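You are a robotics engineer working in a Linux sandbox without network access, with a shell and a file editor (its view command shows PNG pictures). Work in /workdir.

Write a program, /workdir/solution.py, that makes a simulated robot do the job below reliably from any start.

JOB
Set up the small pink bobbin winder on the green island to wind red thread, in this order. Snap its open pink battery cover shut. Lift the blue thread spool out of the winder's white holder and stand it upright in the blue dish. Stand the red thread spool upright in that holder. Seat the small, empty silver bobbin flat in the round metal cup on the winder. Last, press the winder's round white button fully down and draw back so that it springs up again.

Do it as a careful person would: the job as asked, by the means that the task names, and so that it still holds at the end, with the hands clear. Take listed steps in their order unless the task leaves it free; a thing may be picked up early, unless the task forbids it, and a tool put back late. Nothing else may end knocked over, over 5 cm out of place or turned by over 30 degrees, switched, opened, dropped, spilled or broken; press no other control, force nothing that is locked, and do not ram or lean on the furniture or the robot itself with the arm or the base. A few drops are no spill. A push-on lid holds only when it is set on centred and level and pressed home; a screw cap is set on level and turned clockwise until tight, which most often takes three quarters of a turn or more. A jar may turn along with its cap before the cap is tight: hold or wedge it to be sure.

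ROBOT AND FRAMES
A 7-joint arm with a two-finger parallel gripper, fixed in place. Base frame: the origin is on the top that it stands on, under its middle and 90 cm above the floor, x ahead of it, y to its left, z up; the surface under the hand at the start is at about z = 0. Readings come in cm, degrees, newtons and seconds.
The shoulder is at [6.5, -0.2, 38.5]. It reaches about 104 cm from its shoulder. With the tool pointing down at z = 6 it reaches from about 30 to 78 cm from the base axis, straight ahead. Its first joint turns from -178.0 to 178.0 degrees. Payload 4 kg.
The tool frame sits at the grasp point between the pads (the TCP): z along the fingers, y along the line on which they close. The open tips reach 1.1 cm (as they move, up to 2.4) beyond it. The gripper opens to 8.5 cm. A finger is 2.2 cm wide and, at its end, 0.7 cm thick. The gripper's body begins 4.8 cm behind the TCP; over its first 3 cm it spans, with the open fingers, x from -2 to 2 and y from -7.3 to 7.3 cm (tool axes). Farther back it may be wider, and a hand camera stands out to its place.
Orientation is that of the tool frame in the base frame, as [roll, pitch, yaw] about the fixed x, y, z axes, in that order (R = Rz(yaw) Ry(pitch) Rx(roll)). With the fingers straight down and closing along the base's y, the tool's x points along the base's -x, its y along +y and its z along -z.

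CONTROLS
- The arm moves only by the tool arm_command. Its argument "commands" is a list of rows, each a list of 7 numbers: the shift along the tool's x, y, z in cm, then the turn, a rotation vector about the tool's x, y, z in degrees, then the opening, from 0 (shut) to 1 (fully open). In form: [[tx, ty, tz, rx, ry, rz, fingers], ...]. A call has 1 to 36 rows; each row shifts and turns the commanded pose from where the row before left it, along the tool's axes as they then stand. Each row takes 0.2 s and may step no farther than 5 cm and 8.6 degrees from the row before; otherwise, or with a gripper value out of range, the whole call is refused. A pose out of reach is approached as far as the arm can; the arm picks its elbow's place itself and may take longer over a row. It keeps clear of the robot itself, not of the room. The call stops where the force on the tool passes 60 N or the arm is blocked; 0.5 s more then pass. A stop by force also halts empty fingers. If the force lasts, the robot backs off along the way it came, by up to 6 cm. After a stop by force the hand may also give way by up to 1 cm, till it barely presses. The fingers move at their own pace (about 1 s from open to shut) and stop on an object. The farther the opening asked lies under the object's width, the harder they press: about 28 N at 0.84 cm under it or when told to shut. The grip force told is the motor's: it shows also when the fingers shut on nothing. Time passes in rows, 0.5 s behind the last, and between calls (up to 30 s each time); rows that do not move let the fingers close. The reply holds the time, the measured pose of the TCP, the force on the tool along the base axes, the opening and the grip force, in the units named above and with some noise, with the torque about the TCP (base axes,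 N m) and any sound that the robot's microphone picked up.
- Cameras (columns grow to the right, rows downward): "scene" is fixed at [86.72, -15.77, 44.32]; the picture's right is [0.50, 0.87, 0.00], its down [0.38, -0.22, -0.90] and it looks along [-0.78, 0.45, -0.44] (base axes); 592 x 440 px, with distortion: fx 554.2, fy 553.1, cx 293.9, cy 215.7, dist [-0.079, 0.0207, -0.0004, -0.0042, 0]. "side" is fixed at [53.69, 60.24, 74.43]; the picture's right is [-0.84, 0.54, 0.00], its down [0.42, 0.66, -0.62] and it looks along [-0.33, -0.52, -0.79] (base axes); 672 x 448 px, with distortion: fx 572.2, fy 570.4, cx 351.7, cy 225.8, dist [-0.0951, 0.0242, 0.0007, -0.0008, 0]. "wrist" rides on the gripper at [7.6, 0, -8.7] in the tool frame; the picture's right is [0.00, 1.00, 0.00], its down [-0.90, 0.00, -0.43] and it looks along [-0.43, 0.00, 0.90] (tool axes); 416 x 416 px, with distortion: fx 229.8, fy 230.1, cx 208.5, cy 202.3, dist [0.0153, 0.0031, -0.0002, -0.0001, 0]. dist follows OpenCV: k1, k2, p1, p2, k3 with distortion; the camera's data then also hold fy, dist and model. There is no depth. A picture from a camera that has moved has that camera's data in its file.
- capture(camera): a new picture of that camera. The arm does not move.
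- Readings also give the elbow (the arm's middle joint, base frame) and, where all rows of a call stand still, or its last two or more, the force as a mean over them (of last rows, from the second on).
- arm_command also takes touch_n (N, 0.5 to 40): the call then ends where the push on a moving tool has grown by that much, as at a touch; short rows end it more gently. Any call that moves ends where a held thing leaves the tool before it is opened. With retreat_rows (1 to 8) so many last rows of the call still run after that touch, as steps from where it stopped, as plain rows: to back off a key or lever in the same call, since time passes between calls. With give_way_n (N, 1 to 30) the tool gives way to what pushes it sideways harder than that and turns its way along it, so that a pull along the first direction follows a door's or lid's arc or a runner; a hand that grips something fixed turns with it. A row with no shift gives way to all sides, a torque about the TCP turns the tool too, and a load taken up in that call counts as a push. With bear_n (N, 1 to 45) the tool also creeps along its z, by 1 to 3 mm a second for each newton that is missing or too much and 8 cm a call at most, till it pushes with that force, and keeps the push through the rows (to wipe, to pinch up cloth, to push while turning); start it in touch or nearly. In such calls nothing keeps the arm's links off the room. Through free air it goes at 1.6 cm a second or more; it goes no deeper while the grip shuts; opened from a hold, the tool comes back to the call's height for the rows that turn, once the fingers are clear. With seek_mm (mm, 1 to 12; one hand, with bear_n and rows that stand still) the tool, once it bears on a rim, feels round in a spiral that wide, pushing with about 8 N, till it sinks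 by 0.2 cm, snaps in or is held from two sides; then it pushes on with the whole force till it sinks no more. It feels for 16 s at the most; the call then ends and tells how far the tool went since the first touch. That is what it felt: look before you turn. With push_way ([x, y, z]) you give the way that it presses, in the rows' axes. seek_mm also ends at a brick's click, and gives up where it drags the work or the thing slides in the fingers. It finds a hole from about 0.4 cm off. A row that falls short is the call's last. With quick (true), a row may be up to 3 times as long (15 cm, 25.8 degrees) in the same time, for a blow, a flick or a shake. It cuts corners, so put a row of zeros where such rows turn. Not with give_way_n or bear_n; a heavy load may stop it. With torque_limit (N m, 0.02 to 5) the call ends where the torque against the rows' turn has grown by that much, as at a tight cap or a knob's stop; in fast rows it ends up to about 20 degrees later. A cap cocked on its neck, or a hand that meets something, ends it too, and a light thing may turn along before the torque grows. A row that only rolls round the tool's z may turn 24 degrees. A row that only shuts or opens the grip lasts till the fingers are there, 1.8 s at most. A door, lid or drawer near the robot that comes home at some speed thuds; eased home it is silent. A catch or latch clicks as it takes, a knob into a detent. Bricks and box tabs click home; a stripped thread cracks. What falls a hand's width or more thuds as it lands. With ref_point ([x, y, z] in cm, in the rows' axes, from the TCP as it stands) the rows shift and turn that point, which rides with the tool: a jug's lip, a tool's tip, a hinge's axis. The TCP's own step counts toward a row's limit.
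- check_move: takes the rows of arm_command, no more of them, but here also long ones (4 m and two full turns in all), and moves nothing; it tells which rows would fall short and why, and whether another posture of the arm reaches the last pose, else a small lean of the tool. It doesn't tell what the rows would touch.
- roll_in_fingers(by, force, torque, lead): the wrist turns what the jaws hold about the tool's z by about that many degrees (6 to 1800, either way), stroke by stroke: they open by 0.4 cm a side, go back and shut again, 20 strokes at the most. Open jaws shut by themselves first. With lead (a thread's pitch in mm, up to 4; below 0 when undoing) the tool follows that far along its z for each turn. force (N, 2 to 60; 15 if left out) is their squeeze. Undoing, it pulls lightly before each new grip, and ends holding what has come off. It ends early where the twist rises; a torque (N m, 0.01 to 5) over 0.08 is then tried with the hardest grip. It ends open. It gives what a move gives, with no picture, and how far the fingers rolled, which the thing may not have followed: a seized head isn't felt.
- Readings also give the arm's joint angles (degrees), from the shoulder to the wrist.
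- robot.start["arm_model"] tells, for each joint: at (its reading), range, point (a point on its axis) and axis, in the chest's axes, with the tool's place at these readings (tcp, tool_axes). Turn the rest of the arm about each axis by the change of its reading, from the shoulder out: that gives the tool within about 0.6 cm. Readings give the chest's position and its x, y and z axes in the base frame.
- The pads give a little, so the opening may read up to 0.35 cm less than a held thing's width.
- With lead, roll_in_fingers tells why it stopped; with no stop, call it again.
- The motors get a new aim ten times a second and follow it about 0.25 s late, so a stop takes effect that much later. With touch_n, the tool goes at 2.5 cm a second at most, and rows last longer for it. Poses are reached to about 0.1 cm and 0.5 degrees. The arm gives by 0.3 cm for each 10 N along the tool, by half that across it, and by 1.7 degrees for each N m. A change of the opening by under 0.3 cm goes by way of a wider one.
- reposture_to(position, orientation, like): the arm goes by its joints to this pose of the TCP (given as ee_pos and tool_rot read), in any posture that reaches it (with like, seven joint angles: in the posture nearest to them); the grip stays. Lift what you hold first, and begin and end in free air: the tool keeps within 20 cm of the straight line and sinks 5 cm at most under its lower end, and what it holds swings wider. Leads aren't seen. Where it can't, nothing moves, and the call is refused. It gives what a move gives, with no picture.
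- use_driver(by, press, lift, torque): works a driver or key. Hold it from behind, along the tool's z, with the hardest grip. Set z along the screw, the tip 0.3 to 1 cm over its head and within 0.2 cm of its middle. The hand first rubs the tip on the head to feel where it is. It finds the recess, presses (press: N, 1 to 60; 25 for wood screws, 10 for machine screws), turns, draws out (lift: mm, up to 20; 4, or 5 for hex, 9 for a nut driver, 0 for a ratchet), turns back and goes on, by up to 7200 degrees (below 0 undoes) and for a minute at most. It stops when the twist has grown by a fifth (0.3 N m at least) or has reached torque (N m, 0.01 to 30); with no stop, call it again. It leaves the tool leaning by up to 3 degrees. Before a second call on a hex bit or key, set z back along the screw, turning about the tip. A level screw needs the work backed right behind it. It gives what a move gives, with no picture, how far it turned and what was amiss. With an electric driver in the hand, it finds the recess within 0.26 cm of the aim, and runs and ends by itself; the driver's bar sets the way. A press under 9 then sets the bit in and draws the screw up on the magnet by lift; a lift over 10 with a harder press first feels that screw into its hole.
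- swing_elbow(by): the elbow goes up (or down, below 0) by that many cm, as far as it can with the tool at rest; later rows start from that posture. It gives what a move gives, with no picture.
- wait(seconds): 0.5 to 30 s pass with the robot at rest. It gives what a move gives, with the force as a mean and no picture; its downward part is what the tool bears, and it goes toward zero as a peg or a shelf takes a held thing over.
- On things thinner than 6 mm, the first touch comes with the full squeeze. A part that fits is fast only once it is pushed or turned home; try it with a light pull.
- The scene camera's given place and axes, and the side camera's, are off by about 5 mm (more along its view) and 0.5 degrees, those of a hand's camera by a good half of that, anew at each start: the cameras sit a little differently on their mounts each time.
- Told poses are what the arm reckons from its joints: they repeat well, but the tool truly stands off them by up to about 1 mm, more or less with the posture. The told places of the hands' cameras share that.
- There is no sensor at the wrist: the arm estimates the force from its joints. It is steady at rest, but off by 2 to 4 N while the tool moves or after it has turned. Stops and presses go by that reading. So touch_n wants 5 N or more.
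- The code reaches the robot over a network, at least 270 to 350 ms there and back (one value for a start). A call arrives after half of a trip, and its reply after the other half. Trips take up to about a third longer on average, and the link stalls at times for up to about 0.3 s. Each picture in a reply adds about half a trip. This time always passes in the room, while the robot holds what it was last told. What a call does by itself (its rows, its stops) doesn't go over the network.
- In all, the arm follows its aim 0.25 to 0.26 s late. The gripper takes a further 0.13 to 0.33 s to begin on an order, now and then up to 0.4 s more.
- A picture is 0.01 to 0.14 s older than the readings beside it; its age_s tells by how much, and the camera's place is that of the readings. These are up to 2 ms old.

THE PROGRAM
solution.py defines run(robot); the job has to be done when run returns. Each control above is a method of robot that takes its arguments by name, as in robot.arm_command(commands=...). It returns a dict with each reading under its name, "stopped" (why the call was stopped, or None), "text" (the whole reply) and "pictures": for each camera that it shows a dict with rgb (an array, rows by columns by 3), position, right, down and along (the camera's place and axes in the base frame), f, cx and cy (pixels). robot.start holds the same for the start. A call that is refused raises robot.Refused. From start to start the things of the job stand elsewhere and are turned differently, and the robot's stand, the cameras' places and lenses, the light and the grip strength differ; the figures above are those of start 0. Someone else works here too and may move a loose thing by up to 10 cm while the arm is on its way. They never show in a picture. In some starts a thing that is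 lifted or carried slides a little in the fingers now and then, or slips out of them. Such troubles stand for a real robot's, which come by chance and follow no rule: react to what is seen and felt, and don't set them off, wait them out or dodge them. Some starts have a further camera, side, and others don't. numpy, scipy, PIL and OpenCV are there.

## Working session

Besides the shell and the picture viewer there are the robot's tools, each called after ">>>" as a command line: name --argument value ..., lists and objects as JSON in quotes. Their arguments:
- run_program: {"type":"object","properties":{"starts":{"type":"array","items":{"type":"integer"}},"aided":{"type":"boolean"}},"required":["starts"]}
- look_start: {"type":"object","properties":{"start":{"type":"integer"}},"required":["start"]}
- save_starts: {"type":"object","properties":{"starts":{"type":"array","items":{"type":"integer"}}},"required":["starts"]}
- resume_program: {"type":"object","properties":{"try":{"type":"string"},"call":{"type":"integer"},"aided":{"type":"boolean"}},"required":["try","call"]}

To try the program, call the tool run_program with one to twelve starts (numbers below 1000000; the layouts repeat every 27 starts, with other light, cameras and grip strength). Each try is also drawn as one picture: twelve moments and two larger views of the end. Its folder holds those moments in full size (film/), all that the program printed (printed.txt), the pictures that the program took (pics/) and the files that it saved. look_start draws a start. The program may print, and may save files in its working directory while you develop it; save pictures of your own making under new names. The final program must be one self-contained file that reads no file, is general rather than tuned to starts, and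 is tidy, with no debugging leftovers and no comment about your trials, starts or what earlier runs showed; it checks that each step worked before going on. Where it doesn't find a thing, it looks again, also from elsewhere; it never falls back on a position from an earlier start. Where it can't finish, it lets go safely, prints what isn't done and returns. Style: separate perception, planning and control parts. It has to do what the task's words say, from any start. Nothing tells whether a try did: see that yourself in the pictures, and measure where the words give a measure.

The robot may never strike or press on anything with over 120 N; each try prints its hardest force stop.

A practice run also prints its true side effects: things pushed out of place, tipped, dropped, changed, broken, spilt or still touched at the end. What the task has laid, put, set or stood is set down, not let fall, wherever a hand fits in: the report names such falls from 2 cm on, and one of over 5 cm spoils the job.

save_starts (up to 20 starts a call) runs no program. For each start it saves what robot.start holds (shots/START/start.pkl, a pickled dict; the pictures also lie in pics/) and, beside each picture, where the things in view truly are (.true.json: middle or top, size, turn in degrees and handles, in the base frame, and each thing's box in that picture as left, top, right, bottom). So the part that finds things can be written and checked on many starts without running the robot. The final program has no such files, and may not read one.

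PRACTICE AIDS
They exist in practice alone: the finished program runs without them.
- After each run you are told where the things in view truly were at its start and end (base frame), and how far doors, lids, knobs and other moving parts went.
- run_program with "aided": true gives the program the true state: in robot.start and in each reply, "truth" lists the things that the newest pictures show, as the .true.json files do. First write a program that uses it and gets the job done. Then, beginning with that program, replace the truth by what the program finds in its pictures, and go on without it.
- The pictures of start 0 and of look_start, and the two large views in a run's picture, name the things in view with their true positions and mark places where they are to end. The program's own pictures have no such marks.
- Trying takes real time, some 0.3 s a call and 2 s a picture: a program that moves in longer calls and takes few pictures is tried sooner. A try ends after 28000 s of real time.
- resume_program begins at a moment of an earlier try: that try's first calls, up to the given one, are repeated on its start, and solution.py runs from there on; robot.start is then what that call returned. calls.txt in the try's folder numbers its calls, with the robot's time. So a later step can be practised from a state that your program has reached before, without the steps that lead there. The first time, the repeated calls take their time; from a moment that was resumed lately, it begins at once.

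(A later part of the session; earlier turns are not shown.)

```bash
cd /workdir; cat src/p2_perception.py
```

```text
# ==================================================================== perception

class View:
    """A picture with its camera, its colour classes and the pixels that the fingers hide."""

    def __init__(self, picture, tool=None, opening=None):
        self.rgb = np.asarray(picture['rgb'], np.float32)
        self.told = (np.array(picture['position'], float),
                     np.array([picture['right'], picture['down'], picture['along']], float))
        self.position, self.axes = self.told
        self.matrix = np.array([[picture['f'], 0, picture['cx']],
                                [0, picture.get('fy', picture['f']), picture['cy']], [0, 0, 1.0]])
        self.distortion = np.array(picture.get('dist', np.zeros(5)), float)
        self.tool, self.opening = tool, opening
        self.hand = np.zeros(self.rgb.shape[:2], np.uint8)
        self.colours = colour_classes(self.rgb)

    @cached_property
    def oddness(self):
        """How far each pixel differs from the ground around it, from 0 to 1; shadows count little."""
        ground = cv2.medianBlur(self.rgb.astype(np.uint8), 61)
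        ratio = np.log((cv2.GaussianBlur(self.rgb, (0, 0), 0.8) + 20) / (ground + np.float32(20)))
        light = ratio.mean(axis=2)
        tint = np.linalg.norm(ratio - light[..., None], axis=2)
        return np.clip(np.hypot(light / np.where(light > 0, 0.25, 0.6), tint / 0.1) - 0.35, 0, 1).astype(np.float32)

    def remounted(self, mount):
        """The same view with the camera shifted and turned along its own axes."""
        view = copy.copy(self)
        position, axes = self.told
        view.position = position + mount[:3] @ axes
        view.axes = Rotation.from_rotvec(mount[3:], degrees=True).as_matrix() @ axes
        return view

    def mask_fingers(self):
        position, rotation = self.tool
        self.hand = self.shape(*[position + rotation.apply(h) for h in finger_hulls(self.opening)])
        return self

    def project(self, points):
        q = (np.asarray(points, float) - self.position) @ self.axes.T
        depth = np.maximum(q[..., 2], 0.3)
        x, y = np.clip(q[..., 0] / depth, -9, 9), np.clip(q[..., 1] / depth, -9, 9)
        k1, k2, p1, p2, k3 = self.distortion
        r2 = np.minimum(x * x + y * y, 2.0)
        gain = 1 + r2 * (k1 + r2 * (k2 + r2 * k3))
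        bent = np.stack([x * gain + 2 * p1 * x * y + p2 * (r2 + 2 * x * x),
                         y * gain + 2 * p2 * x * y + p1 * (r2 + 2 * y * y)], -1)
        return bent * np.diag(self.matrix)[:2] + self.matrix[:2, 2]

    def on_plane(self, pixel, z):
        """Where a pixel's ray meets the height z; very far off for a ray that doesn't."""
        flat = cv2.undistortPoints(np.array(pixel, float).reshape(1, 1, 2), self.matrix, self.distortion)
        ray = np.append(flat[0, 0], 1.0) @ self.axes
        return self.position + ray * (z - self.position[2]) / min(ray[2], -1e-3)

    def scale(self, point):
        """Pixels for each cm at a point."""
        return self.matrix[0, 0] / max((point - self.position) @ self.axes[2], 1.0)

    def shape(self, *hulls):
        """The pixels that these convex bodies cover."""
        mask = np.zeros(self.rgb.shape[:2], np.uint8)
        for hull in hulls:
            cv2.fillConvexPoly(mask, cv2.convexHull(np.round(self.project(hull)).astype(np.int32)), 1)
        return mask

    def shows(self, points):
        """Which points are in the picture and clear of the fingers."""
        return sample(self.hand, self.project(np.atleast_2d(points))[None], 1)[0] == 0

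    def share(self, colour, points):
        """The share of the visible ones among these points that have this colour."""
        seen = self.shows(points)
        return float(sample(self.colours[colour], self.project(points)[None])[0][seen].sum() / max(seen.sum(), 1))


def sample(image, pixels, outside=0):
    """The image's values at a table of pixel places."""
    return cv2.remap(image, pixels.astype(np.float32), None, cv2.INTER_LINEAR, borderValue=outside)


def colour_classes(rgb):
    """Masks of wood, pink, red and blue. The wooden top serves as the colour reference."""
    r, g, b = np.moveaxis(cv2.GaussianBlur(rgb, (0, 0), 0.8), -1, 0)
    total = r + g + b + 12.0
    pinkness, warmth = (r + b - 2 * g) / total, (r - b) / total
    likely = (total > 330) & (abs(pinkness + 0.025) < 0.04) & (warmth > 0.035) & (warmth < 0.22)
    usual = (-0.026, 0.1, 560.0)
    if likely.sum() > 2000:
        usual = [np.median(channel[likely]) for channel in (pinkness, warmth, total)]
    pinkness, warmth, light = pinkness - usual[0], warmth - usual[1], total / usual[2]
    masks = dict(
        wood=(abs(pinkness) < 0.03) & (warmth > -0.045) & (warmth < 0.13) & (light > 0.25),
        pink=(pinkness > 0.042) & (pinkness < 0.22) & (warmth > -0.11) & (warmth < 0.14) & (light > 0.4),
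        red=(pinkness > 0.22) & (warmth > 0.14),
        blue=(warmth < -0.22) & (b > 25))
    return {name: mask.astype(np.uint8) for name, mask in masks.items()}


def blobs(view, mask, z, least, most):
    """Patches of a mask within the arm's reach: their middles at height z and areas in cm^2."""
    _, _, stats, middles = cv2.connectedComponentsWithStats(mask & (1 - view.hand))
    found = []
    for pixels, middle in zip(stats[1:, cv2.CC_STAT_AREA], middles[1:]):
        if pixels >= 6:
            point = view.on_plane(middle, z)
            area = pixels / view.scale(point) ** 2
            if least < area < most and within_reach(point):
                found.append((point, area))
    return sorted(found, key=lambda blob: -blob[1])


def within_reach(point):
    return 17 < apart(point, (0, 0)) < 88 and point[0] > -35


# ---- Outlines: points on a thing's edges, each with the contrast that falls off outward.

Outline = namedtuple('Outline', 'points tangents outward contrast visible')


def joined(*outlines):
    return Outline(*[np.concatenate(field) for field in zip(*outlines)])


def circle(view, centre, axis, radius, contrast, half=None, count=32):
    """A circle, or its half that is 'near' to the camera or 'far' from it."""
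    outward = spokes(axis, count)
    points = centre + radius * outward
    facing = np.sum(outward * unit(view.position - points), axis=1)
    visible = {None: np.ones(count, bool), 'near': facing > 0.03, 'far': facing < 0}[half]
    across = outward - axis if half == 'near' else outward
    return Outline(points, np.cross(axis, outward), across, np.tile(contrast, (count, 1)), visible)


def flank(view, start, end, radius, side, contrast, count):
    """The silhouette line of a rod on one of its sides."""
    along = unit(end - start)
    toward = np.cross(np.cross(along, view.position - start), along)
    across = unit(np.cross(along, toward))
    sine = min(radius / np.linalg.norm(toward), 1.0)
    outward = sine * unit(toward) + np.sqrt(1 - sine ** 2) * across * np.sign(across @ side)
    points = np.linspace(start, end, count) + radius * outward
    return Outline(points, *[np.tile(v, (count, 1)) for v in (along, outward, contrast)], np.ones(count, bool))


def without_hidden(view, outline, posts):
    """Drops the points behind upright cylinders, each given as foot, radius and height."""
    rays = view.position - outline.points
    visible = outline.visible.copy()
    for foot, radius, height in posts:
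        offset = foot - outline.points
        enter, leave = np.maximum(offset[:, 2] / rays[:, 2], 0), (offset[:, 2] + height) / rays[:, 2]
        nearest = np.sum(offset[:, :2] * rays[:, :2], axis=1) / (np.sum(rays[:, :2] ** 2, axis=1) + 1e-9)
        nearest = np.clip(nearest, enter, np.maximum(enter, leave))
        gap = np.linalg.norm((offset - nearest[:, None] * rays)[:, :2], axis=1)
        visible &= (leave <= enter) | (gap > radius)
    return outline._replace(visible=visible)


def winder_outline(view, winder, posts=()):
    sides = []
    for normal, along, depth, length in ((winder.u, winder.v, winder.HALF_U, winder.HALF_V),
                                         (winder.v, winder.u, winder.HALF_V, winder.HALF_U)):
        for outward in (normal, -normal):
            wall_seen = (view.position - winder.centre) @ outward > depth
            radius, z = (0.1, 0.1) if wall_seen else (winder.ROUNDING, winder.TOP - winder.ROUNDING)
            middle, half = winder.centre + (depth - radius) * outward + z * UP, (length - 1) * along
            sides.append(flank(view, middle - half, middle + half, radius, outward, PINK, int(3 * length)))
    rim = at_height(winder.holder, winder.HOLDER_RIM)
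    low = joined(*sides,
                 circle(view, rim, UP, 2.14, -PINK, 'far', 48),
                 circle(view, rim, UP, 1.7, -LIGHT, 'far', 48),
                 circle(view, winder.holder, UP, 2.14, -PINK, 'near', 48),
                 circle(view, at_height(winder.cup, winder.CUP_RIM), UP, 1.6, -PINK, count=48),
                 circle(view, at_height(winder.button, winder.TOP), UP, 1.29, -LIGHT, 'near'),
                 circle(view, at_height(winder.button, 3.9), UP, 1.29, -LIGHT, 'far'),
                 circle(view, winder.lamp, UP, 0.25, -LIGHT, count=10))
    cover = [(winder.at(2.7, winder.COVER_V + v, winder.TOP), 1.5, 1.8) for v in (-1.9, 0, 1.9)]
    low = without_hidden(view, low, cover + [(at_height(winder.button, 3.9), 1.15, 0.15)])
    return without_hidden(view, joined(low, circle(view, winder.button, UP, 1.05, LIGHT, 'far')), posts)


def dish_outline(view, centre, posts):
    return without_hidden(view, circle(view, at_height(centre, DISH_HEIGHT), UP, DISH_RADIUS, BLUE, count=72), posts)


def axis_toward(view, pose):
    return pose.axis if pose.axis @ (view.position - pose.centre) >= 0 else -pose.axis


def part_outline(view, part, pose):
    axis = axis_toward(view, pose)
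    top, foot = pose.centre + axis * part.height / 2, pose.centre - axis * part.height / 2
    if part.thread is None:
        return joined(circle(view, top, axis, part.radius, ANY, count=40),
                      circle(view, foot + 0.15 * axis, axis, part.radius - 0.02, ANY, 'near', 20))
    thread = RED if part.thread == 'red' else BLUE
    facing = axis @ unit(view.position - top)
    label = joined(circle(view, top, axis, 0.3, -LIGHT, count=20), circle(view, top, axis, 1.3, YELLOW, 'near'))
    side = np.cross(axis, view.position - pose.centre)
    flanks = joined(*[flank(view, foot + 0.5 * axis, top - 0.6 * axis, 1.27, s * side, thread, 12) for s in (-1, 1)])
    clear_of_flange = ((top - flanks.points) @ axis) * np.sqrt(1 - facing ** 2) > 0.9 * facing
    return joined(label._replace(visible=label.visible & (facing > 0.3)),
                  flanks._replace(visible=clear_of_flange),
                  circle(view, top - 0.33 * axis, axis, 1.46, LIGHT, 'near'),
                  circle(view, foot + 0.35 * axis, axis, 1.27, -LIGHT, 'near'))


def post_of(part, pose):
    """An upright cylinder that stands for a part where it hides other things."""
    return foot_of(part, pose), part.radius + 0.2, part.height


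# ---- Matching outlines to pictures.

def image_normals(view, outline):
    pixels = view.project(outline.points)
    tangents = unit(view.project(outline.points + 0.02 * outline.tangents) - pixels)
    normals = tangents[:, ::-1] * (1, -1)
    outward = view.project(outline.points + 0.02 * outline.outward) - pixels
    return pixels, normals * np.sign(np.sum(normals * outward, axis=1, keepdims=True))


def edge_strength(step, contrast):
    """The size of colour steps (points by places by colours) in each point's contrast."""
    return np.where(contrast.any(axis=1)[:, None], np.einsum('npc,nc->np', step, contrast),
                    np.linalg.norm(step, axis=2) / 1.7)


def nearest_edges(view, outline, reach):
    """Searches across the outline: the edges' places, normals and weights, and what is in sight."""
    pixels, normals = image_normals(view, outline)
    offsets = np.arange(-reach - 1.5, reach + 1.6, 0.5)
    lines = pixels[:, None] + offsets[:, None] * normals[:, None]
    along = (normals[:, ::-1] * (1, -1))[:, None]
    profile = sum(sample(view.rgb, lines + k * along) for k in (-1, 0, 1)) / 3
    strength = edge_strength(profile[:, :-4] - profile[:, 4:], outline.contrast)
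    before, middle, after, offsets = strength[:, :-2], strength[:, 1:-1], strength[:, 2:], offsets[3:-3]
    peaks = middle * ((middle >= before) & (middle > after) & (middle > 8))
    best = np.arange(len(pixels)), np.argmax(peaks * np.exp(-0.5 * (offsets / reach) ** 2), axis=1)
    bend = np.minimum(before[best] - 2 * middle[best] + after[best], -1e-6)
    near_fingers = sample(view.hand, pixels[:, None] + np.array([[-2.0], [0.0], [2.0]]) * normals[:, None], 1)
    in_sight = outline.visible & ~near_fingers.any(axis=1)
    weights = np.minimum(peaks[best] / 25, 1) * in_sight
    shift = np.where(weights > 0, offsets[best[1]] + 0.25 * (before[best] - after[best]) / bend, 0)
    return pixels + shift[:, None] * normals, normals, weights, in_sight


def fit(model, prior, spread, reaches=(4, 3, 2, 2), tolerance=1.0):
    """Robustly fits the values of model(values) -> [(view, outline), ...] to the pictures' edges.

    Gives the values and their support: the share of the outline that lies on an edge.
    """
    prior, stiffness = np.array(prior, float), np.array(spread, float) ** -2
    values = prior.copy()
    for reach in reaches:
        matches = [nearest_edges(view, outline, reach) for view, outline in model(values)]
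        edges, normals, weights, in_sight = [np.concatenate(field) for field in zip(*matches)]

        def misses(at):
            pixels = np.concatenate([view.project(outline.points) for view, outline in model(at)])
            return np.sum(normals * (pixels - edges), axis=1)

        now = misses(values)
        slopes = np.stack([(misses(values + 1e-3 * e) - now) / 1e-3 for e in np.eye(len(values))], axis=1)
        slopes[np.abs(slopes).max(axis=1) > 300] = 0
        change = np.zeros(len(values))
        for width in reach / np.array([2.0, 3.0, 4.0, 4.0, 4.0]):
            miss = now + slopes @ change
            trust = weights / (1 + (miss / width) ** 2) ** 2
            change -= np.linalg.solve((slopes.T * trust) @ slopes + np.diag(stiffness),
                                      slopes.T @ (trust * miss) + stiffness * (values + change - prior))
        values = values + change
    on_edge = (weights > 0) & (np.abs(now + slopes @ change) < tolerance)
    return values, float(on_edge.sum() / max(in_sight.sum(), 20))


def scan(view, outline, anchor, span):
    """Slides an outline over the picture by up to span cm: the best score and the anchor's place."""
    pixels, normals = [field[outline.visible] for field in image_normals(view, outline)]
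    if len(pixels) < 8:
        return 0.0, anchor
    reach = span * view.scale(anchor)
    steps = np.linspace(-reach, reach, min(2 * int(reach / 1.2) + 1, 61))
    shifts = np.stack(np.meshgrid(steps, steps), -1).reshape(1, -1, 2)
    gap = max(1.3, 0.8 * reach / 30) * normals[:, None]
    places = pixels[:, None] + shifts
    step = sample(view.rgb, places - gap) - sample(view.rgb, places + gap)
    in_sight = (sample(view.hand, places - gap, 1) | sample(view.hand, places + gap, 1)) == 0
    votes = np.clip(edge_strength(step, outline.contrast[outline.visible]) / 25, -0.5, 1) * in_sight
    scores = votes.sum(axis=0) / np.maximum(in_sight.sum(axis=0), 0.7 * len(pixels))
    best = int(np.argmax(scores))
    return float(scores[best]), view.on_plane(view.project(anchor) + shifts[0, best], anchor[2])


# ---- What a picture shows of a thing: a score from 0 to 1, a place, and the thing as fitted.

Sighting = namedtuple('Sighting', 'score place thing')


def best_first(sightings):
    return sorted(sightings, key=lambda sighting: -sighting.score)


def wood_around(view, place, radius):
    return view.share('wood', at_height(place, 0) + radius * spokes(UP, 24))


# ---- The winder.

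def winder_sightings(view):
    mask = cv2.morphologyEx(view.colours['pink'], cv2.MORPH_OPEN, np.ones((3, 3), np.uint8))
    found = []
    for hint, _ in blobs(view, mask, 2.8, 12, 220)[:4]:
        trials = []
        for yaw in range(0, 360, 6):
            score, place = scan(view, winder_outline(view, Winder(*hint[:2], yaw)), at_height(hint, Winder.TOP), 4.0)
            trials.append((score, *place[:2], yaw))
        fits = [refit_winder(view, Winder(*trial[1:]), loose=True) for trial in sorted(trials)[-4:]]
        winder, support = max(fits, key=lambda result: result[1])
        top = np.array([winder.at(u, v, Winder.TOP) for u in range(-4, 5) for v in range(-7, 8)])
        score = support * min(view.share('pink', top) / 0.45, 1) * min(wood_around(view, winder.centre, 13) / 0.4, 1)
        found.append(Sighting(score, winder.centre, winder))
    return best_first(found)


def refit_winder(view, winder, posts=(), loose=False):
    spread, reaches = ((2, 2, 6), (6, 4, 3, 2, 2)) if loose else ((0.3, 0.3, 0.3), (4, 2, 2))
    pose, support = fit(lambda x: [(view, winder_outline(view, Winder(*x), posts))], winder.pose, spread, reaches)
    return Winder(*pose), support


def calibrate(views, winder):
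    """The wrist camera's true seat on its mount, from views of the winder from several sides."""
    def model(x):
        guess, seated = Winder(*x[:3]), [view.remounted(x[3:]) for view in views]
        spool = post_of(BLUE_SPOOL, standing(BLUE_SPOOL, guess.holder))
        return [(view, winder_outline(view, guess, [spool])) for view in seated]

    values, support = fit(model, [*winder.pose, 0, 0, 0, 0, 0, 0], (3, 3, 5, 0.4, 0.4, 0.6, 0.4, 0.4, 0.4),
                          (14, 10, 7, 5, 3, 2, 2))
    return Winder(*values[:3]), values[3:], support


def cover_looks_shut(view, winder):
    """Seen from the side that it shuts toward, the cover hides the dark battery bay."""
    bay = np.array([winder.at(u, winder.COVER_V + v, winder.COVER_TOP)
                    for u in np.linspace(2.0, 3.6, 5) for v in np.linspace(-2.4, 2.4, 9)])
    return view.share('pink', bay) > 0.9


def lamp_is_lit(view, winder):
    around = winder.lamp + 0.6 * spokes(UP, 8)
    light = sample(view.rgb, view.project(np.vstack([winder.lamp, around]))[None])[0] @ LIGHT
    return light[0] > 0.7 * np.median(light[1:])


# ---- The dish.

def dish_body(centre):
    rim = at_height(centre, DISH_HEIGHT) + (DISH_RADIUS + 0.4) * spokes(UP, 24)
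    return np.vstack([rim, at_height(centre, 0) + (DISH_RADIUS - 1.0) * spokes(UP, 24)])


def dish_sightings(view, posts=()):
    found = []
    for hint, _ in blobs(view, view.colours['blue'], 2.5, 12, 170)[:3]:
        place = at_height(hint, DISH_HEIGHT)
        for span in (5.0, 1.5):
            _, place = scan(view, dish_outline(view, place, posts), place, span)
        xy, support = fit(lambda x: [(view, dish_outline(view, x, posts))], place[:2], (2, 2), (6, 5, 4), 3.0)
        wall = without_hidden(view, circle(view, at_height(xy, DISH_HEIGHT), UP, DISH_RADIUS - 0.7, ANY), posts)
        wall = wall.points[wall.visible]
        score = support * view.share('blue', wall) * min(view.shows(wall).sum() / 14, 1)
        score *= min(wood_around(view, xy, DISH_RADIUS + 2) / 0.3, 1)
        found.append(Sighting(score, at_height(xy, DISH_FLOOR), at_height(xy, DISH_FLOOR)))
    return best_first(found)


# ---- Spools and bobbin.

def fit_part(views, part, pose, spread, reaches=(4, 3, 2, 2), posts=()):
    """Refines a pose; spread tells how unsure its place (level and upward) and its tilt are."""
    turns = spokes(pose.axis, 4)[:2]

    def posed(x):
        return Pose(pose.centre + x[:3], Rotation.from_rotvec(x[3:] @ turns, degrees=True).apply(pose.axis))

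    def model(x):
        return [(view, without_hidden(view, part_outline(view, part, posed(x)), posts)) for view in views]

    level, upward, tilt = spread
    values, support = fit(model, np.zeros(5), (level, level, upward, tilt, tilt), reaches)
    return posed(values), support


def fit_held(view, part, held):
    """A held part's pose in the tool frame. It can slide and swivel between the pads."""
    def posed(x):
        return Pose(held.centre + x[:3], Rotation.from_euler('y', x[3], degrees=True).apply(held.axis))

    def model(x):
        return [(view, part_outline(view, part, from_tool(view.tool, posed(x))))]

    values, support = fit(model, np.zeros(4), (0.1, 0.05, 0.02, 1.0), (2, 2))
    if support < 0.55:
        trials = [fit(model, (0, 0, sunk, swivel), (0.3, 0.05, 0.2, 6.0), (5, 3, 2, 2))
                  for sunk in np.arange(-0.25, 0.45 * part.height, 0.25) for swivel in (0, -10, 10)]
        slid = max(trials, key=lambda trial: trial[1])
        if slid[1] > support + 0.15:
            values, support = slid
    return posed(values), support


def spot_hints(view, ground, z):
    """Places where a spot of about the bobbin's size stands out from a ground of given colours."""
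    odd = view.oddness * (1 - view.hand)
    ground = np.max([view.colours[name] for name in ground], axis=0).astype(np.float32)
    found = []
    for size in (7, 11, 15, 21, 29):
        wide = (2 * size + 5, 2 * size + 5)
        spot = (cv2.blur(odd, (size, size)) - 1.3 * cv2.blur(odd, wide)) * (cv2.blur(ground, wide) > 0.55)
        for row, column in np.argwhere((spot > 0.1) & (spot == ndimage.maximum_filter(spot, size))):
            point = view.on_plane((column, row), z)
            if within_reach(point) and 1.1 < size / view.scale(point) < 2.3:
                found.append((spot[row, column], point))
    hints = []
    for _, point in sorted(found, key=lambda spot: -spot[0]):
        if all(apart(point, other) > 1.5 for other in hints):
            hints.append(point)
    return hints[:8]


def flat_disc_support(view, place):
    """How well a flat disc, wider than the bobbin, explains the spot at a place."""
    def rim(xy):
        return circle(view, at_height(xy, 0.3), UP, 1.4, ANY, count=40)

    _, place = scan(view, rim(place), at_height(place, 0.3), 1.8)
    xy, support = fit(lambda x: [(view, rim(x))], place[:2], (0.5, 0.5), (2, 2))
    inner = sample(view.oddness, view.project(at_height(xy, 0.3) + 1.15 * spokes(UP, 24))[None])
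    return support * float(np.mean(inner > 0.3))


def looks_right(view, part, pose):
    """How well the colours in and around a pose suit the part, from 0 to 1."""
    def mean(values, mask):
        return float(values[mask > 0].sum() / max(mask.sum(), 1))

    body = view.shape(body_of(part, pose)) & ~view.hand
    around = view.shape(body_of(part, pose, 0.6)) & ~view.shape(body_of(part, pose, 0.2)) & ~view.hand
    if part.thread is None:
        inside, outside = mean(view.oddness, body), mean(view.oddness, around)
        return float(np.clip((inside - outside) / 0.55, 0, 1)) * (1 - outside)
    axis = axis_toward(view, pose)
    flange = view.shape(body_of(part._replace(height=0.3), Pose(pose.centre + (part.height / 2 - 0.15) * axis, axis)))
    thread = view.shape(body_of(part._replace(radius=1.2, height=part.height - 1.0), pose)) & ~flange & ~view.hand
    colour = view.colours[part.thread]
    return min(mean(colour, thread) / 0.6, 1.0) * (1 - mean(colour, flange) ** 2) * (1 - mean(view.colours['red'], around))


def follow_part(view, part, pose, span=1.8):
    """A sighting of a part that is turned as in pose, at its height and within span of its place."""
    _, centre = scan(view, part_outline(view, part, pose), pose.centre, span)
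    pose, support = fit_part([view], part, pose._replace(centre=centre), (0.5, 0.01, 0.1), (2, 2))
    score = support * looks_right(view, part, pose)
    if part.thread is None and score > 0.2 and pose.centre[2] < 1.1:
        flat = flat_disc_support(view, view.on_plane(view.project(pose.centre), 0.3))
        score *= 1 - np.clip((flat - 0.5) / 0.25, 0, 0.9)
    return Sighting(float(score), pose.centre, pose)


def sight_part(view, part, hint, floor, may_lie, span=1.8):
    """The best sighting near a hint of a part that stands on a floor, or maybe lies on it."""
    def resting(height, axis):
        return Pose(view.on_plane(view.project(hint), floor + height), axis)

    poses = [resting(part.height / 2, UP)]
    if may_lie:
        poses.append(max((resting(part.radius, heading(yaw)) for yaw in range(0, 180, 10)),
                         key=lambda pose: scan(view, part_outline(view, part, pose), pose.centre, span)[0]))
    return best_first([follow_part(view, part, pose, span) for pose in poses])[0]


def part_sightings(view, part, winder, dish, fallen):
    """Sightings of a part upright on the table or, if it has fallen, anywhere and anyhow."""
    if part.thread is None:
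        hints = spot_hints(view, ('wood', 'pink', 'blue') if fallen else ('wood',), 0.8)
    else:
        colour = view.colours[part.thread]
        if dish is not None and part.thread == 'blue':
            colour = colour & ~view.shape(dish_body(dish))
        hints = [point for point, _ in blobs(view, colour, 2.2, 0.3, 16)[:5]]
    found = []
    for hint in hints:
        on_top = view.on_plane(view.project(hint), Winder.TOP + part.radius)
        if winder.covers(on_top):
            if fallen and (part.thread or min(apart(on_top, p) for p in (winder.button, winder.holder)) > 1.6):
                found.append(sight_part(view, part, hint, Winder.TOP, True))
        elif dish is not None and apart(hint, dish) < DISH_RADIUS:
            if fallen:
                found.append(sight_part(view, part, hint, DISH_FLOOR, True))
        elif wood_around(view, hint, 3.0) > 0.3:
            found.append(sight_part(view, part, hint, 0.0, fallen))
    if fallen and dish is not None and part.thread == 'blue' and view.shows(dish).all():
        found.append(sight_part(view, part, dish + 2 * UP, DISH_FLOOR, True, 4.0))
    return best_first(found)


def crossing(origins, points):
    """The point nearest to the rays from origins through points, and how far it is off them."""
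    squares = [np.eye(3) - np.outer(ray, ray) for ray in unit(np.array(points) - origins)]
    point = np.linalg.solve(np.sum(squares, axis=0) + 1e-6 * np.eye(3), sum(s @ o for s, o in zip(squares, origins)))
    return point, max(np.linalg.norm(s @ (point - o)) for s, o in zip(squares, origins))


def locate_part(views, part, place, span):
    """A part's pose, however it leans or lies, from views from different sides; and its support."""
    axes = [UP] + [np.cos(np.radians(tilt)) * UP + np.sin(np.radians(tilt)) * heading(yaw)
                   for tilt, step, end in ((22, 45, 360), (45, 30, 360), (68, 24, 360), (90, 12, 180))
                   for yaw in range(0, end, step)]
    trials = []
    for axis in axes:
        scores, points = zip(*[scan(view, part_outline(view, part, Pose(place, axis)), place, span) for view in views])
        centre, off = crossing([view.position for view in views], points)
        trials.append((np.mean(scores) - 0.4 * off - max(0.4 - centre[2], 0), Pose(centre, axis)))
    trials.sort(key=lambda trial: -trial[0])
    fits = [fit_part(views, part, pose, (0.5, 0.5, 12.0), (3, 2, 2)) for _, pose in trials[:5]]
    pose, support = max(fits, key=lambda result: result[1])
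    return pose._replace(axis=pose.axis if pose.axis[2] >= 0 else -pose.axis), support
```

```bash
cd /workdir; cat src/p3_planning.py
```

```text
# ====================================================================== planning

# A pose of the hand: the fingers point down, the camera is on the side of yaw, and lean tips
# the hand over toward the camera's side.
Hand = namedtuple('Hand', 'position yaw lean')

LOOK_HEIGHT = 29.0
NEAR_HEIGHT = 14.5              # clears the winder and all that is on it
MOST_LEAN = 40.0
FINGER_ROOM = 2.3               # how much wider than a part the fingers come down round it
YAW_RANGE = (-210.0, 95.0)      # about the arm's own direction, with the elbow out to the left


def rotation_of(hand):
    return Rotation.from_euler('xyz', [180.0, hand.lean, hand.yaw], degrees=True)


def tool_of(hand):
    return hand.position, rotation_of(hand)


def raised(hand, by):
    return hand._replace(position=hand.position + by * UP)


def wrist_yaw(yaw, point):
    """The yaw counted so that the wrist gets there within its range, and by how much it doesn't."""
    direction, middle = bearing(point - SHOULDER), np.mean(YAW_RANGE)
    turn = wrap(yaw - direction - middle) + middle
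    return direction + turn, max(YAW_RANGE[0] - turn, turn - YAW_RANGE[1], 0.0)


def hand_points(opening):
    """Points all over the fingers, the gripper, its camera and the wrist, in the tool frame."""
    def block(xs, ys, zs):
        return corners(*[np.linspace(a, b, int(abs(b - a) / 1.5) + 2) for a, b in (xs, ys, zs)])

    tip, y, links = tip_reach(opening), opening / 2, 5.3 + 0.24 * opening
    side = np.vstack([block((-1.1, 1.1), (y, y + 0.8), (tip, tip - 1.0)),
                      block((-1.1, 1.1), (y, y + 1.7), (tip - 1.5, tip - 4.0)),
                      block((-1.5, 1.5), (y, y + 3.5), (tip - 4.5, -3.5)),
                      block((-1.9, 1.9), (0.5, links), (-4.5, -9.0))])
    return np.vstack([side, side * (1, -1, 1),
                      block((-5.3, -3.0), (-1.8, 1.8), (-8.0, -12.3)),
                      block((5.5, 10.0), (-1.5, 1.5), (-7.8, -12.0)),
                      block((4.0, 8.6), (-4.5, 4.5), (-13.8, -16.0)),
                      *[radius * spokes(UP, 16) - z * UP for radius, z in ((3.8, 9.5), (3.8, 12), (4.6, 14.5), (4.8, 19))]])


class Space:
    """The room over the table. A cell counts as taken until the table has been seen through it."""
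    CORNER, SHAPE = np.array([-45.0, -100.0, 0.8]), (150, 200, 22)
    LOW = 5

    def __init__(self):
        self.cells = self.CORNER + np.stack(np.indices(self.SHAPE, dtype=np.float32), -1)
        self.floor = self.cells[:, :, 0] * (1, 1, 0)
        self.taken = np.ones(self.SHAPE, bool)
        self.table = np.zeros(self.SHAPE[:2], bool)
        self.maps = None

    def note_table(self, view):
        wood = cv2.erode(view.colours['wood'] & ~view.hand, np.ones((5, 5), np.uint8))
        self.table |= sample(wood, view.project(self.floor)) > 0
        self.maps = None

    def carve(self, view, low_things=()):
        """Frees the cells in front of the table, and those above things that are known to be low."""
        free_from = np.full(view.hand.shape, 99, np.uint8)
        for colour, height in (('pink', 6), ('blue', 5), ('wood', 0)):
            free_from[view.colours[colour] > 0] = height
        free_from = cv2.morphologyEx(free_from, cv2.MORPH_OPEN, np.ones((3, 3), np.uint8))
        _, patches, stats, _ = cv2.connectedComponentsWithStats((free_from > 6).astype(np.uint8) | view.hand)
        small = stats[:, cv2.CC_STAT_AREA] < (5.0 * view.matrix[0, 0] / view.position[2]) ** 2
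        small[np.concatenate([patches[0], patches[-1], patches[:, 0], patches[:, -1]])] = False
        free_from[small[patches]] = 6
        for hull, height in low_things:
            covered = view.shape(hull) > 0
            free_from[covered] = np.minimum(free_from[covered], height)
        free_from[view.hand > 0] = 99
        free_from = cv2.dilate(free_from, np.ones((5, 5), np.uint8))
        pixels = view.project(self.cells.reshape(self.SHAPE[0], -1, 3))
        self.taken &= self.cells[..., 2] < sample(free_from, pixels, 99).reshape(self.SHAPE)
        self.note_table(view)

    def forget_all_but_table(self):
        self.taken[:] = True
        self.maps = None

    def forget_loose_things(self):
        self.taken[:, :, :self.LOW] = True
        self.maps = None

    def lookup(self, name, points):
        if self.maps is None:
            self.maps = self.distance_maps()
        index = np.clip(np.round(points - self.CORNER - (0, 0, 0.5)), 0, np.array(self.SHAPE) - (1, 1, 0)).astype(int)
        return self.maps[name][index[..., 0], index[..., 1], index[..., 2]]

    def distance_maps(self):
        """Level distances to what may be in the way, to what stands on the table, and to the table."""
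        solid = np.logical_or.accumulate(self.taken[:, :, ::-1], axis=2)[:, :, ::-1]
        solid = np.dstack([solid, np.zeros(self.SHAPE[:2], bool)])
        own_column = np.linalg.norm(self.floor - (3, 0, 0), axis=2) < 12
        top = np.zeros(self.SHAPE[:2], np.uint8)
        seen = np.argwhere(~self.taken[:, :, self.LOW] & self.table)[:, ::-1]
        if len(seen):
            cv2.fillConvexPoly(top, cv2.convexHull(seen.astype(np.int32)), 1)
        top = ndimage.binary_dilation(top, iterations=2)

        def distances(masks):
            return np.dstack([cv2.distanceTransform((~mask).astype(np.uint8), cv2.DIST_L2, 5) - 0.5 for mask in masks])

        layers = np.moveaxis(solid, 2, 0)
        return dict(anything=distances(layer | own_column for layer in layers),
                    standing=distances(layer & top | own_column for layer in layers),
                    table=np.repeat(distances([self.table]), len(layers), axis=2))

    def clearance(self, hand, points, name='anything', above=-np.inf):
        """The level room round those of the hand's points that are above a height."""
        points = hand.position + rotation_of(hand).apply(points)
        return float(self.lookup(name, points[points[:, 2] > above]).min())


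def route(start, goal, height):
    """Hand poses from over start to over goal at one height, passing outside the robot's stand."""
    nearest = min(30.0, *[apart(hand.position, (0, 0)) for hand in (start, goal)])
    count = int(max(apart(start.position, goal.position) / 2.5, abs(goal.yaw - start.yaw) / 8,
                    abs(goal.lean - start.lean) / 5)) + 2
    poses = []
    for share in np.linspace(0, 1, count):
        position, yaw, lean = [a + share * (b - a) for a, b in zip(start, goal)]
        position = position * max(nearest / apart(position, (0, 0)), 1.0)
        poses.append(Hand(at_height(position, height), yaw, lean))
    return poses


def plan_travel(space, start, goal, points):
    """The lowest route that is known to be clear; the map's things all end below LOOK_HEIGHT."""
    height = max(start.position[2], goal.position[2])
    while height < LOOK_HEIGHT:
        poses = route(start, goal, height)
        needed = min(1.5, *[space.clearance(raised(hand, -1.5), points) for hand in (poses[0], poses[-1])])
        if all(space.clearance(raised(hand, -1.5), points) >= max(needed, 0.4) for hand in poses):
            break
        height = min(height + 2.0, LOOK_HEIGHT)
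    return route(start, goal, height) + [goal]


def plan_looks(space, place, current, earlier, ahead=False):
    """High poses that show a place, best first: over the open table and from a new side."""
    points = hand_points(FULL_OPENING)[::5]
    options = []
    for yaw in range(0, 360, 20):
        for back in ((-3, 3) if ahead else (4, 10, 16)):
            position = at_height(place, LOOK_HEIGHT) + back * heading(yaw)
            wrist, beyond = wrist_yaw(yaw, position)
            hand = Hand(position, wrist, 0.0)
            spread = hand.position + rotation_of(hand).apply(points)
            camera = position + 7.6 * heading(yaw)
            cost = (beyond + 0.3 * abs(back) + 0.008 * abs(wrist - current.yaw)
                    + 3 * max(space.lookup('table', spread).max() - 5, 0)
                    + 3 * max(4 - space.lookup('anything', spread).min(), 0)
                    + 2 * max(apart(position, (0, 0)) - 72, 28 - apart(position, (0, 0)), 0)
                    + 0.5 * sum(max(22 - apart(camera, other), 0) for other in earlier))
            options.append((cost, hand))
    return [hand for _, hand in sorted(options, key=lambda option: option[0])]


def next_unsearched(space, searched):
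    """The nearest stretch of table that no look has been aimed at, or None."""
    cells = [cell for cell in space.floor[ndimage.binary_erosion(space.table, iterations=2)][::7]
             if 27 < apart(cell, (0, 0)) < 72 and cell[0] > -20 and all(apart(cell, s) > 18 for s in searched)]
    last = searched[-1] if searched else (45, 0)
    return min(cells, key=lambda cell: apart(cell, last), default=None)


Option = namedtuple('Option', 'hand cost')


def rank_by_room(space, options, points, current, above):
    """Options for the hand, best first, each with the room that it leaves."""
    ranked = []
    for hand, cost in options:
        wrist, beyond = wrist_yaw(hand.yaw, hand.position)
        hand = hand._replace(yaw=wrist)
        room, sure_room = [space.clearance(hand, points, name, above) for name in ('anything', 'standing')]
        cost += (beyond - 10 * min(sure_room, 1.5) - 2 * min(room, 2.5) - 0.5 * min(sure_room, 5.0)
                 + 0.004 * abs(wrist - current.yaw) + 0.01 * abs(wrist - bearing(hand.position - SHOULDER) + 80))
        ranked.append((cost, hand, sure_room))
    return [(hand, room) for _, hand, room in sorted(ranked, key=lambda entry: entry[0])]


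def grasp_at(part, pose, yaw, lean):
    """The hand that has a part between its pads, with the tips clear of what the part rests on."""
    hand = Hand(np.zeros(3), yaw, lean)
    way, tip = rotation_of(hand).apply(UP), tip_reach(2 * part.radius)
    lying = tilt_of(pose) > 60
    pinch = pose.centre + (part.pinch if part.thread or not lying else 0.0) * pose.axis
    tips = pinch + (max(part.bite, 0.7) if lying else part.bite) * way
    corner = tips[2] - 1.1 * abs(np.sin(np.radians(lean)))
    short = max(body_of(part, pose)[:, 2].min() + (0.3 if lying else 0.5) - corner, 0.0)
    return hand._replace(position=tips - (tip - short / way[2]) * way)


def grasp_options(part, pose):
    """Ways to take a part: any side if it stands, else across its axis and so that it can be righted."""
    if tilt_of(pose) < 10:
        ways = [(pose, yaw, lean, 0.25 * lean) for lean in (0.0, 10.0, 20.0) for yaw in range(0, 360, 15)]
    elif tilt_of(pose) <= 60:
        ways = [(pose, bearing(pose.axis) + turn, 0.0, 0.0) for turn in (0, 180)]
    else:
        ends = [pose._replace(axis=sign * pose.axis) for sign in (1, -1)]
        ways = [(end, bearing(end.axis) + 180, lean, cost) for end in ends
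                for lean, cost in ((MOST_LEAN - part.topple, 0.0), (0.0, 9.0))]
    return [Option(grasp_at(part, end, yaw, lean), cost) for end, yaw, lean, cost in ways]


def facing_away(pose, yaw):
    """A lying part's pose with its axis toward the end that a hand with this yaw will turn up."""
    return pose._replace(axis=-pose.axis) if tilt_of(pose) > 60 and pose.axis @ heading(yaw) > 0 else pose


def held_in(tool, pose):
    """A part's pose in the tool frame once the pads have centred it."""
    position, rotation = tool
    level = np.array([1.0, 0.0, 1.0])
    return Pose(rotation.inv().apply(pose.centre - position) * level, unit(rotation.inv().apply(pose.axis) * level))


def upright_lean(held):
    """The lean at which a held part is upright."""
    return float(np.degrees(np.arctan2(-held.axis[0], -held.axis[2])))


def placing(part, held, point, yaw, lean=None):
    """The hand that sets a held part down on a point: upright, unless a lean is given."""
    hand = Hand(np.zeros(3), yaw, upright_lean(held) if lean is None else lean)
    pose = from_tool(tool_of(hand), held)
    return hand._replace(position=point - at_height(pose.centre, body_of(part, pose)[:, 2].min()))


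def aside_options(space, part, held, current):
    """Ways to put a held part on open table nearby: on its end if the hand can lean that far."""
    lean = upright_lean(held)
    lean = min(lean, MOST_LEAN) if lean < MOST_LEAN + 100 - part.topple else current.lean
    options = []
    for spot in space.floor[::3, ::3].reshape(-1, 3):
        if apart(spot, current.position) < 25 and 32 < apart(spot, (0, 0)) < 65:
            room = space.lookup('anything', spot)
            if room > 2.5:
                options.append((0.1 * apart(spot, current.position) - min(room, 9.0), spot))
    return [Option(placing(part, held, spot, yaw, lean), cost)
            for cost, spot in sorted(options, key=lambda option: option[0])[:12] for yaw in range(0, 360, 30)]
```

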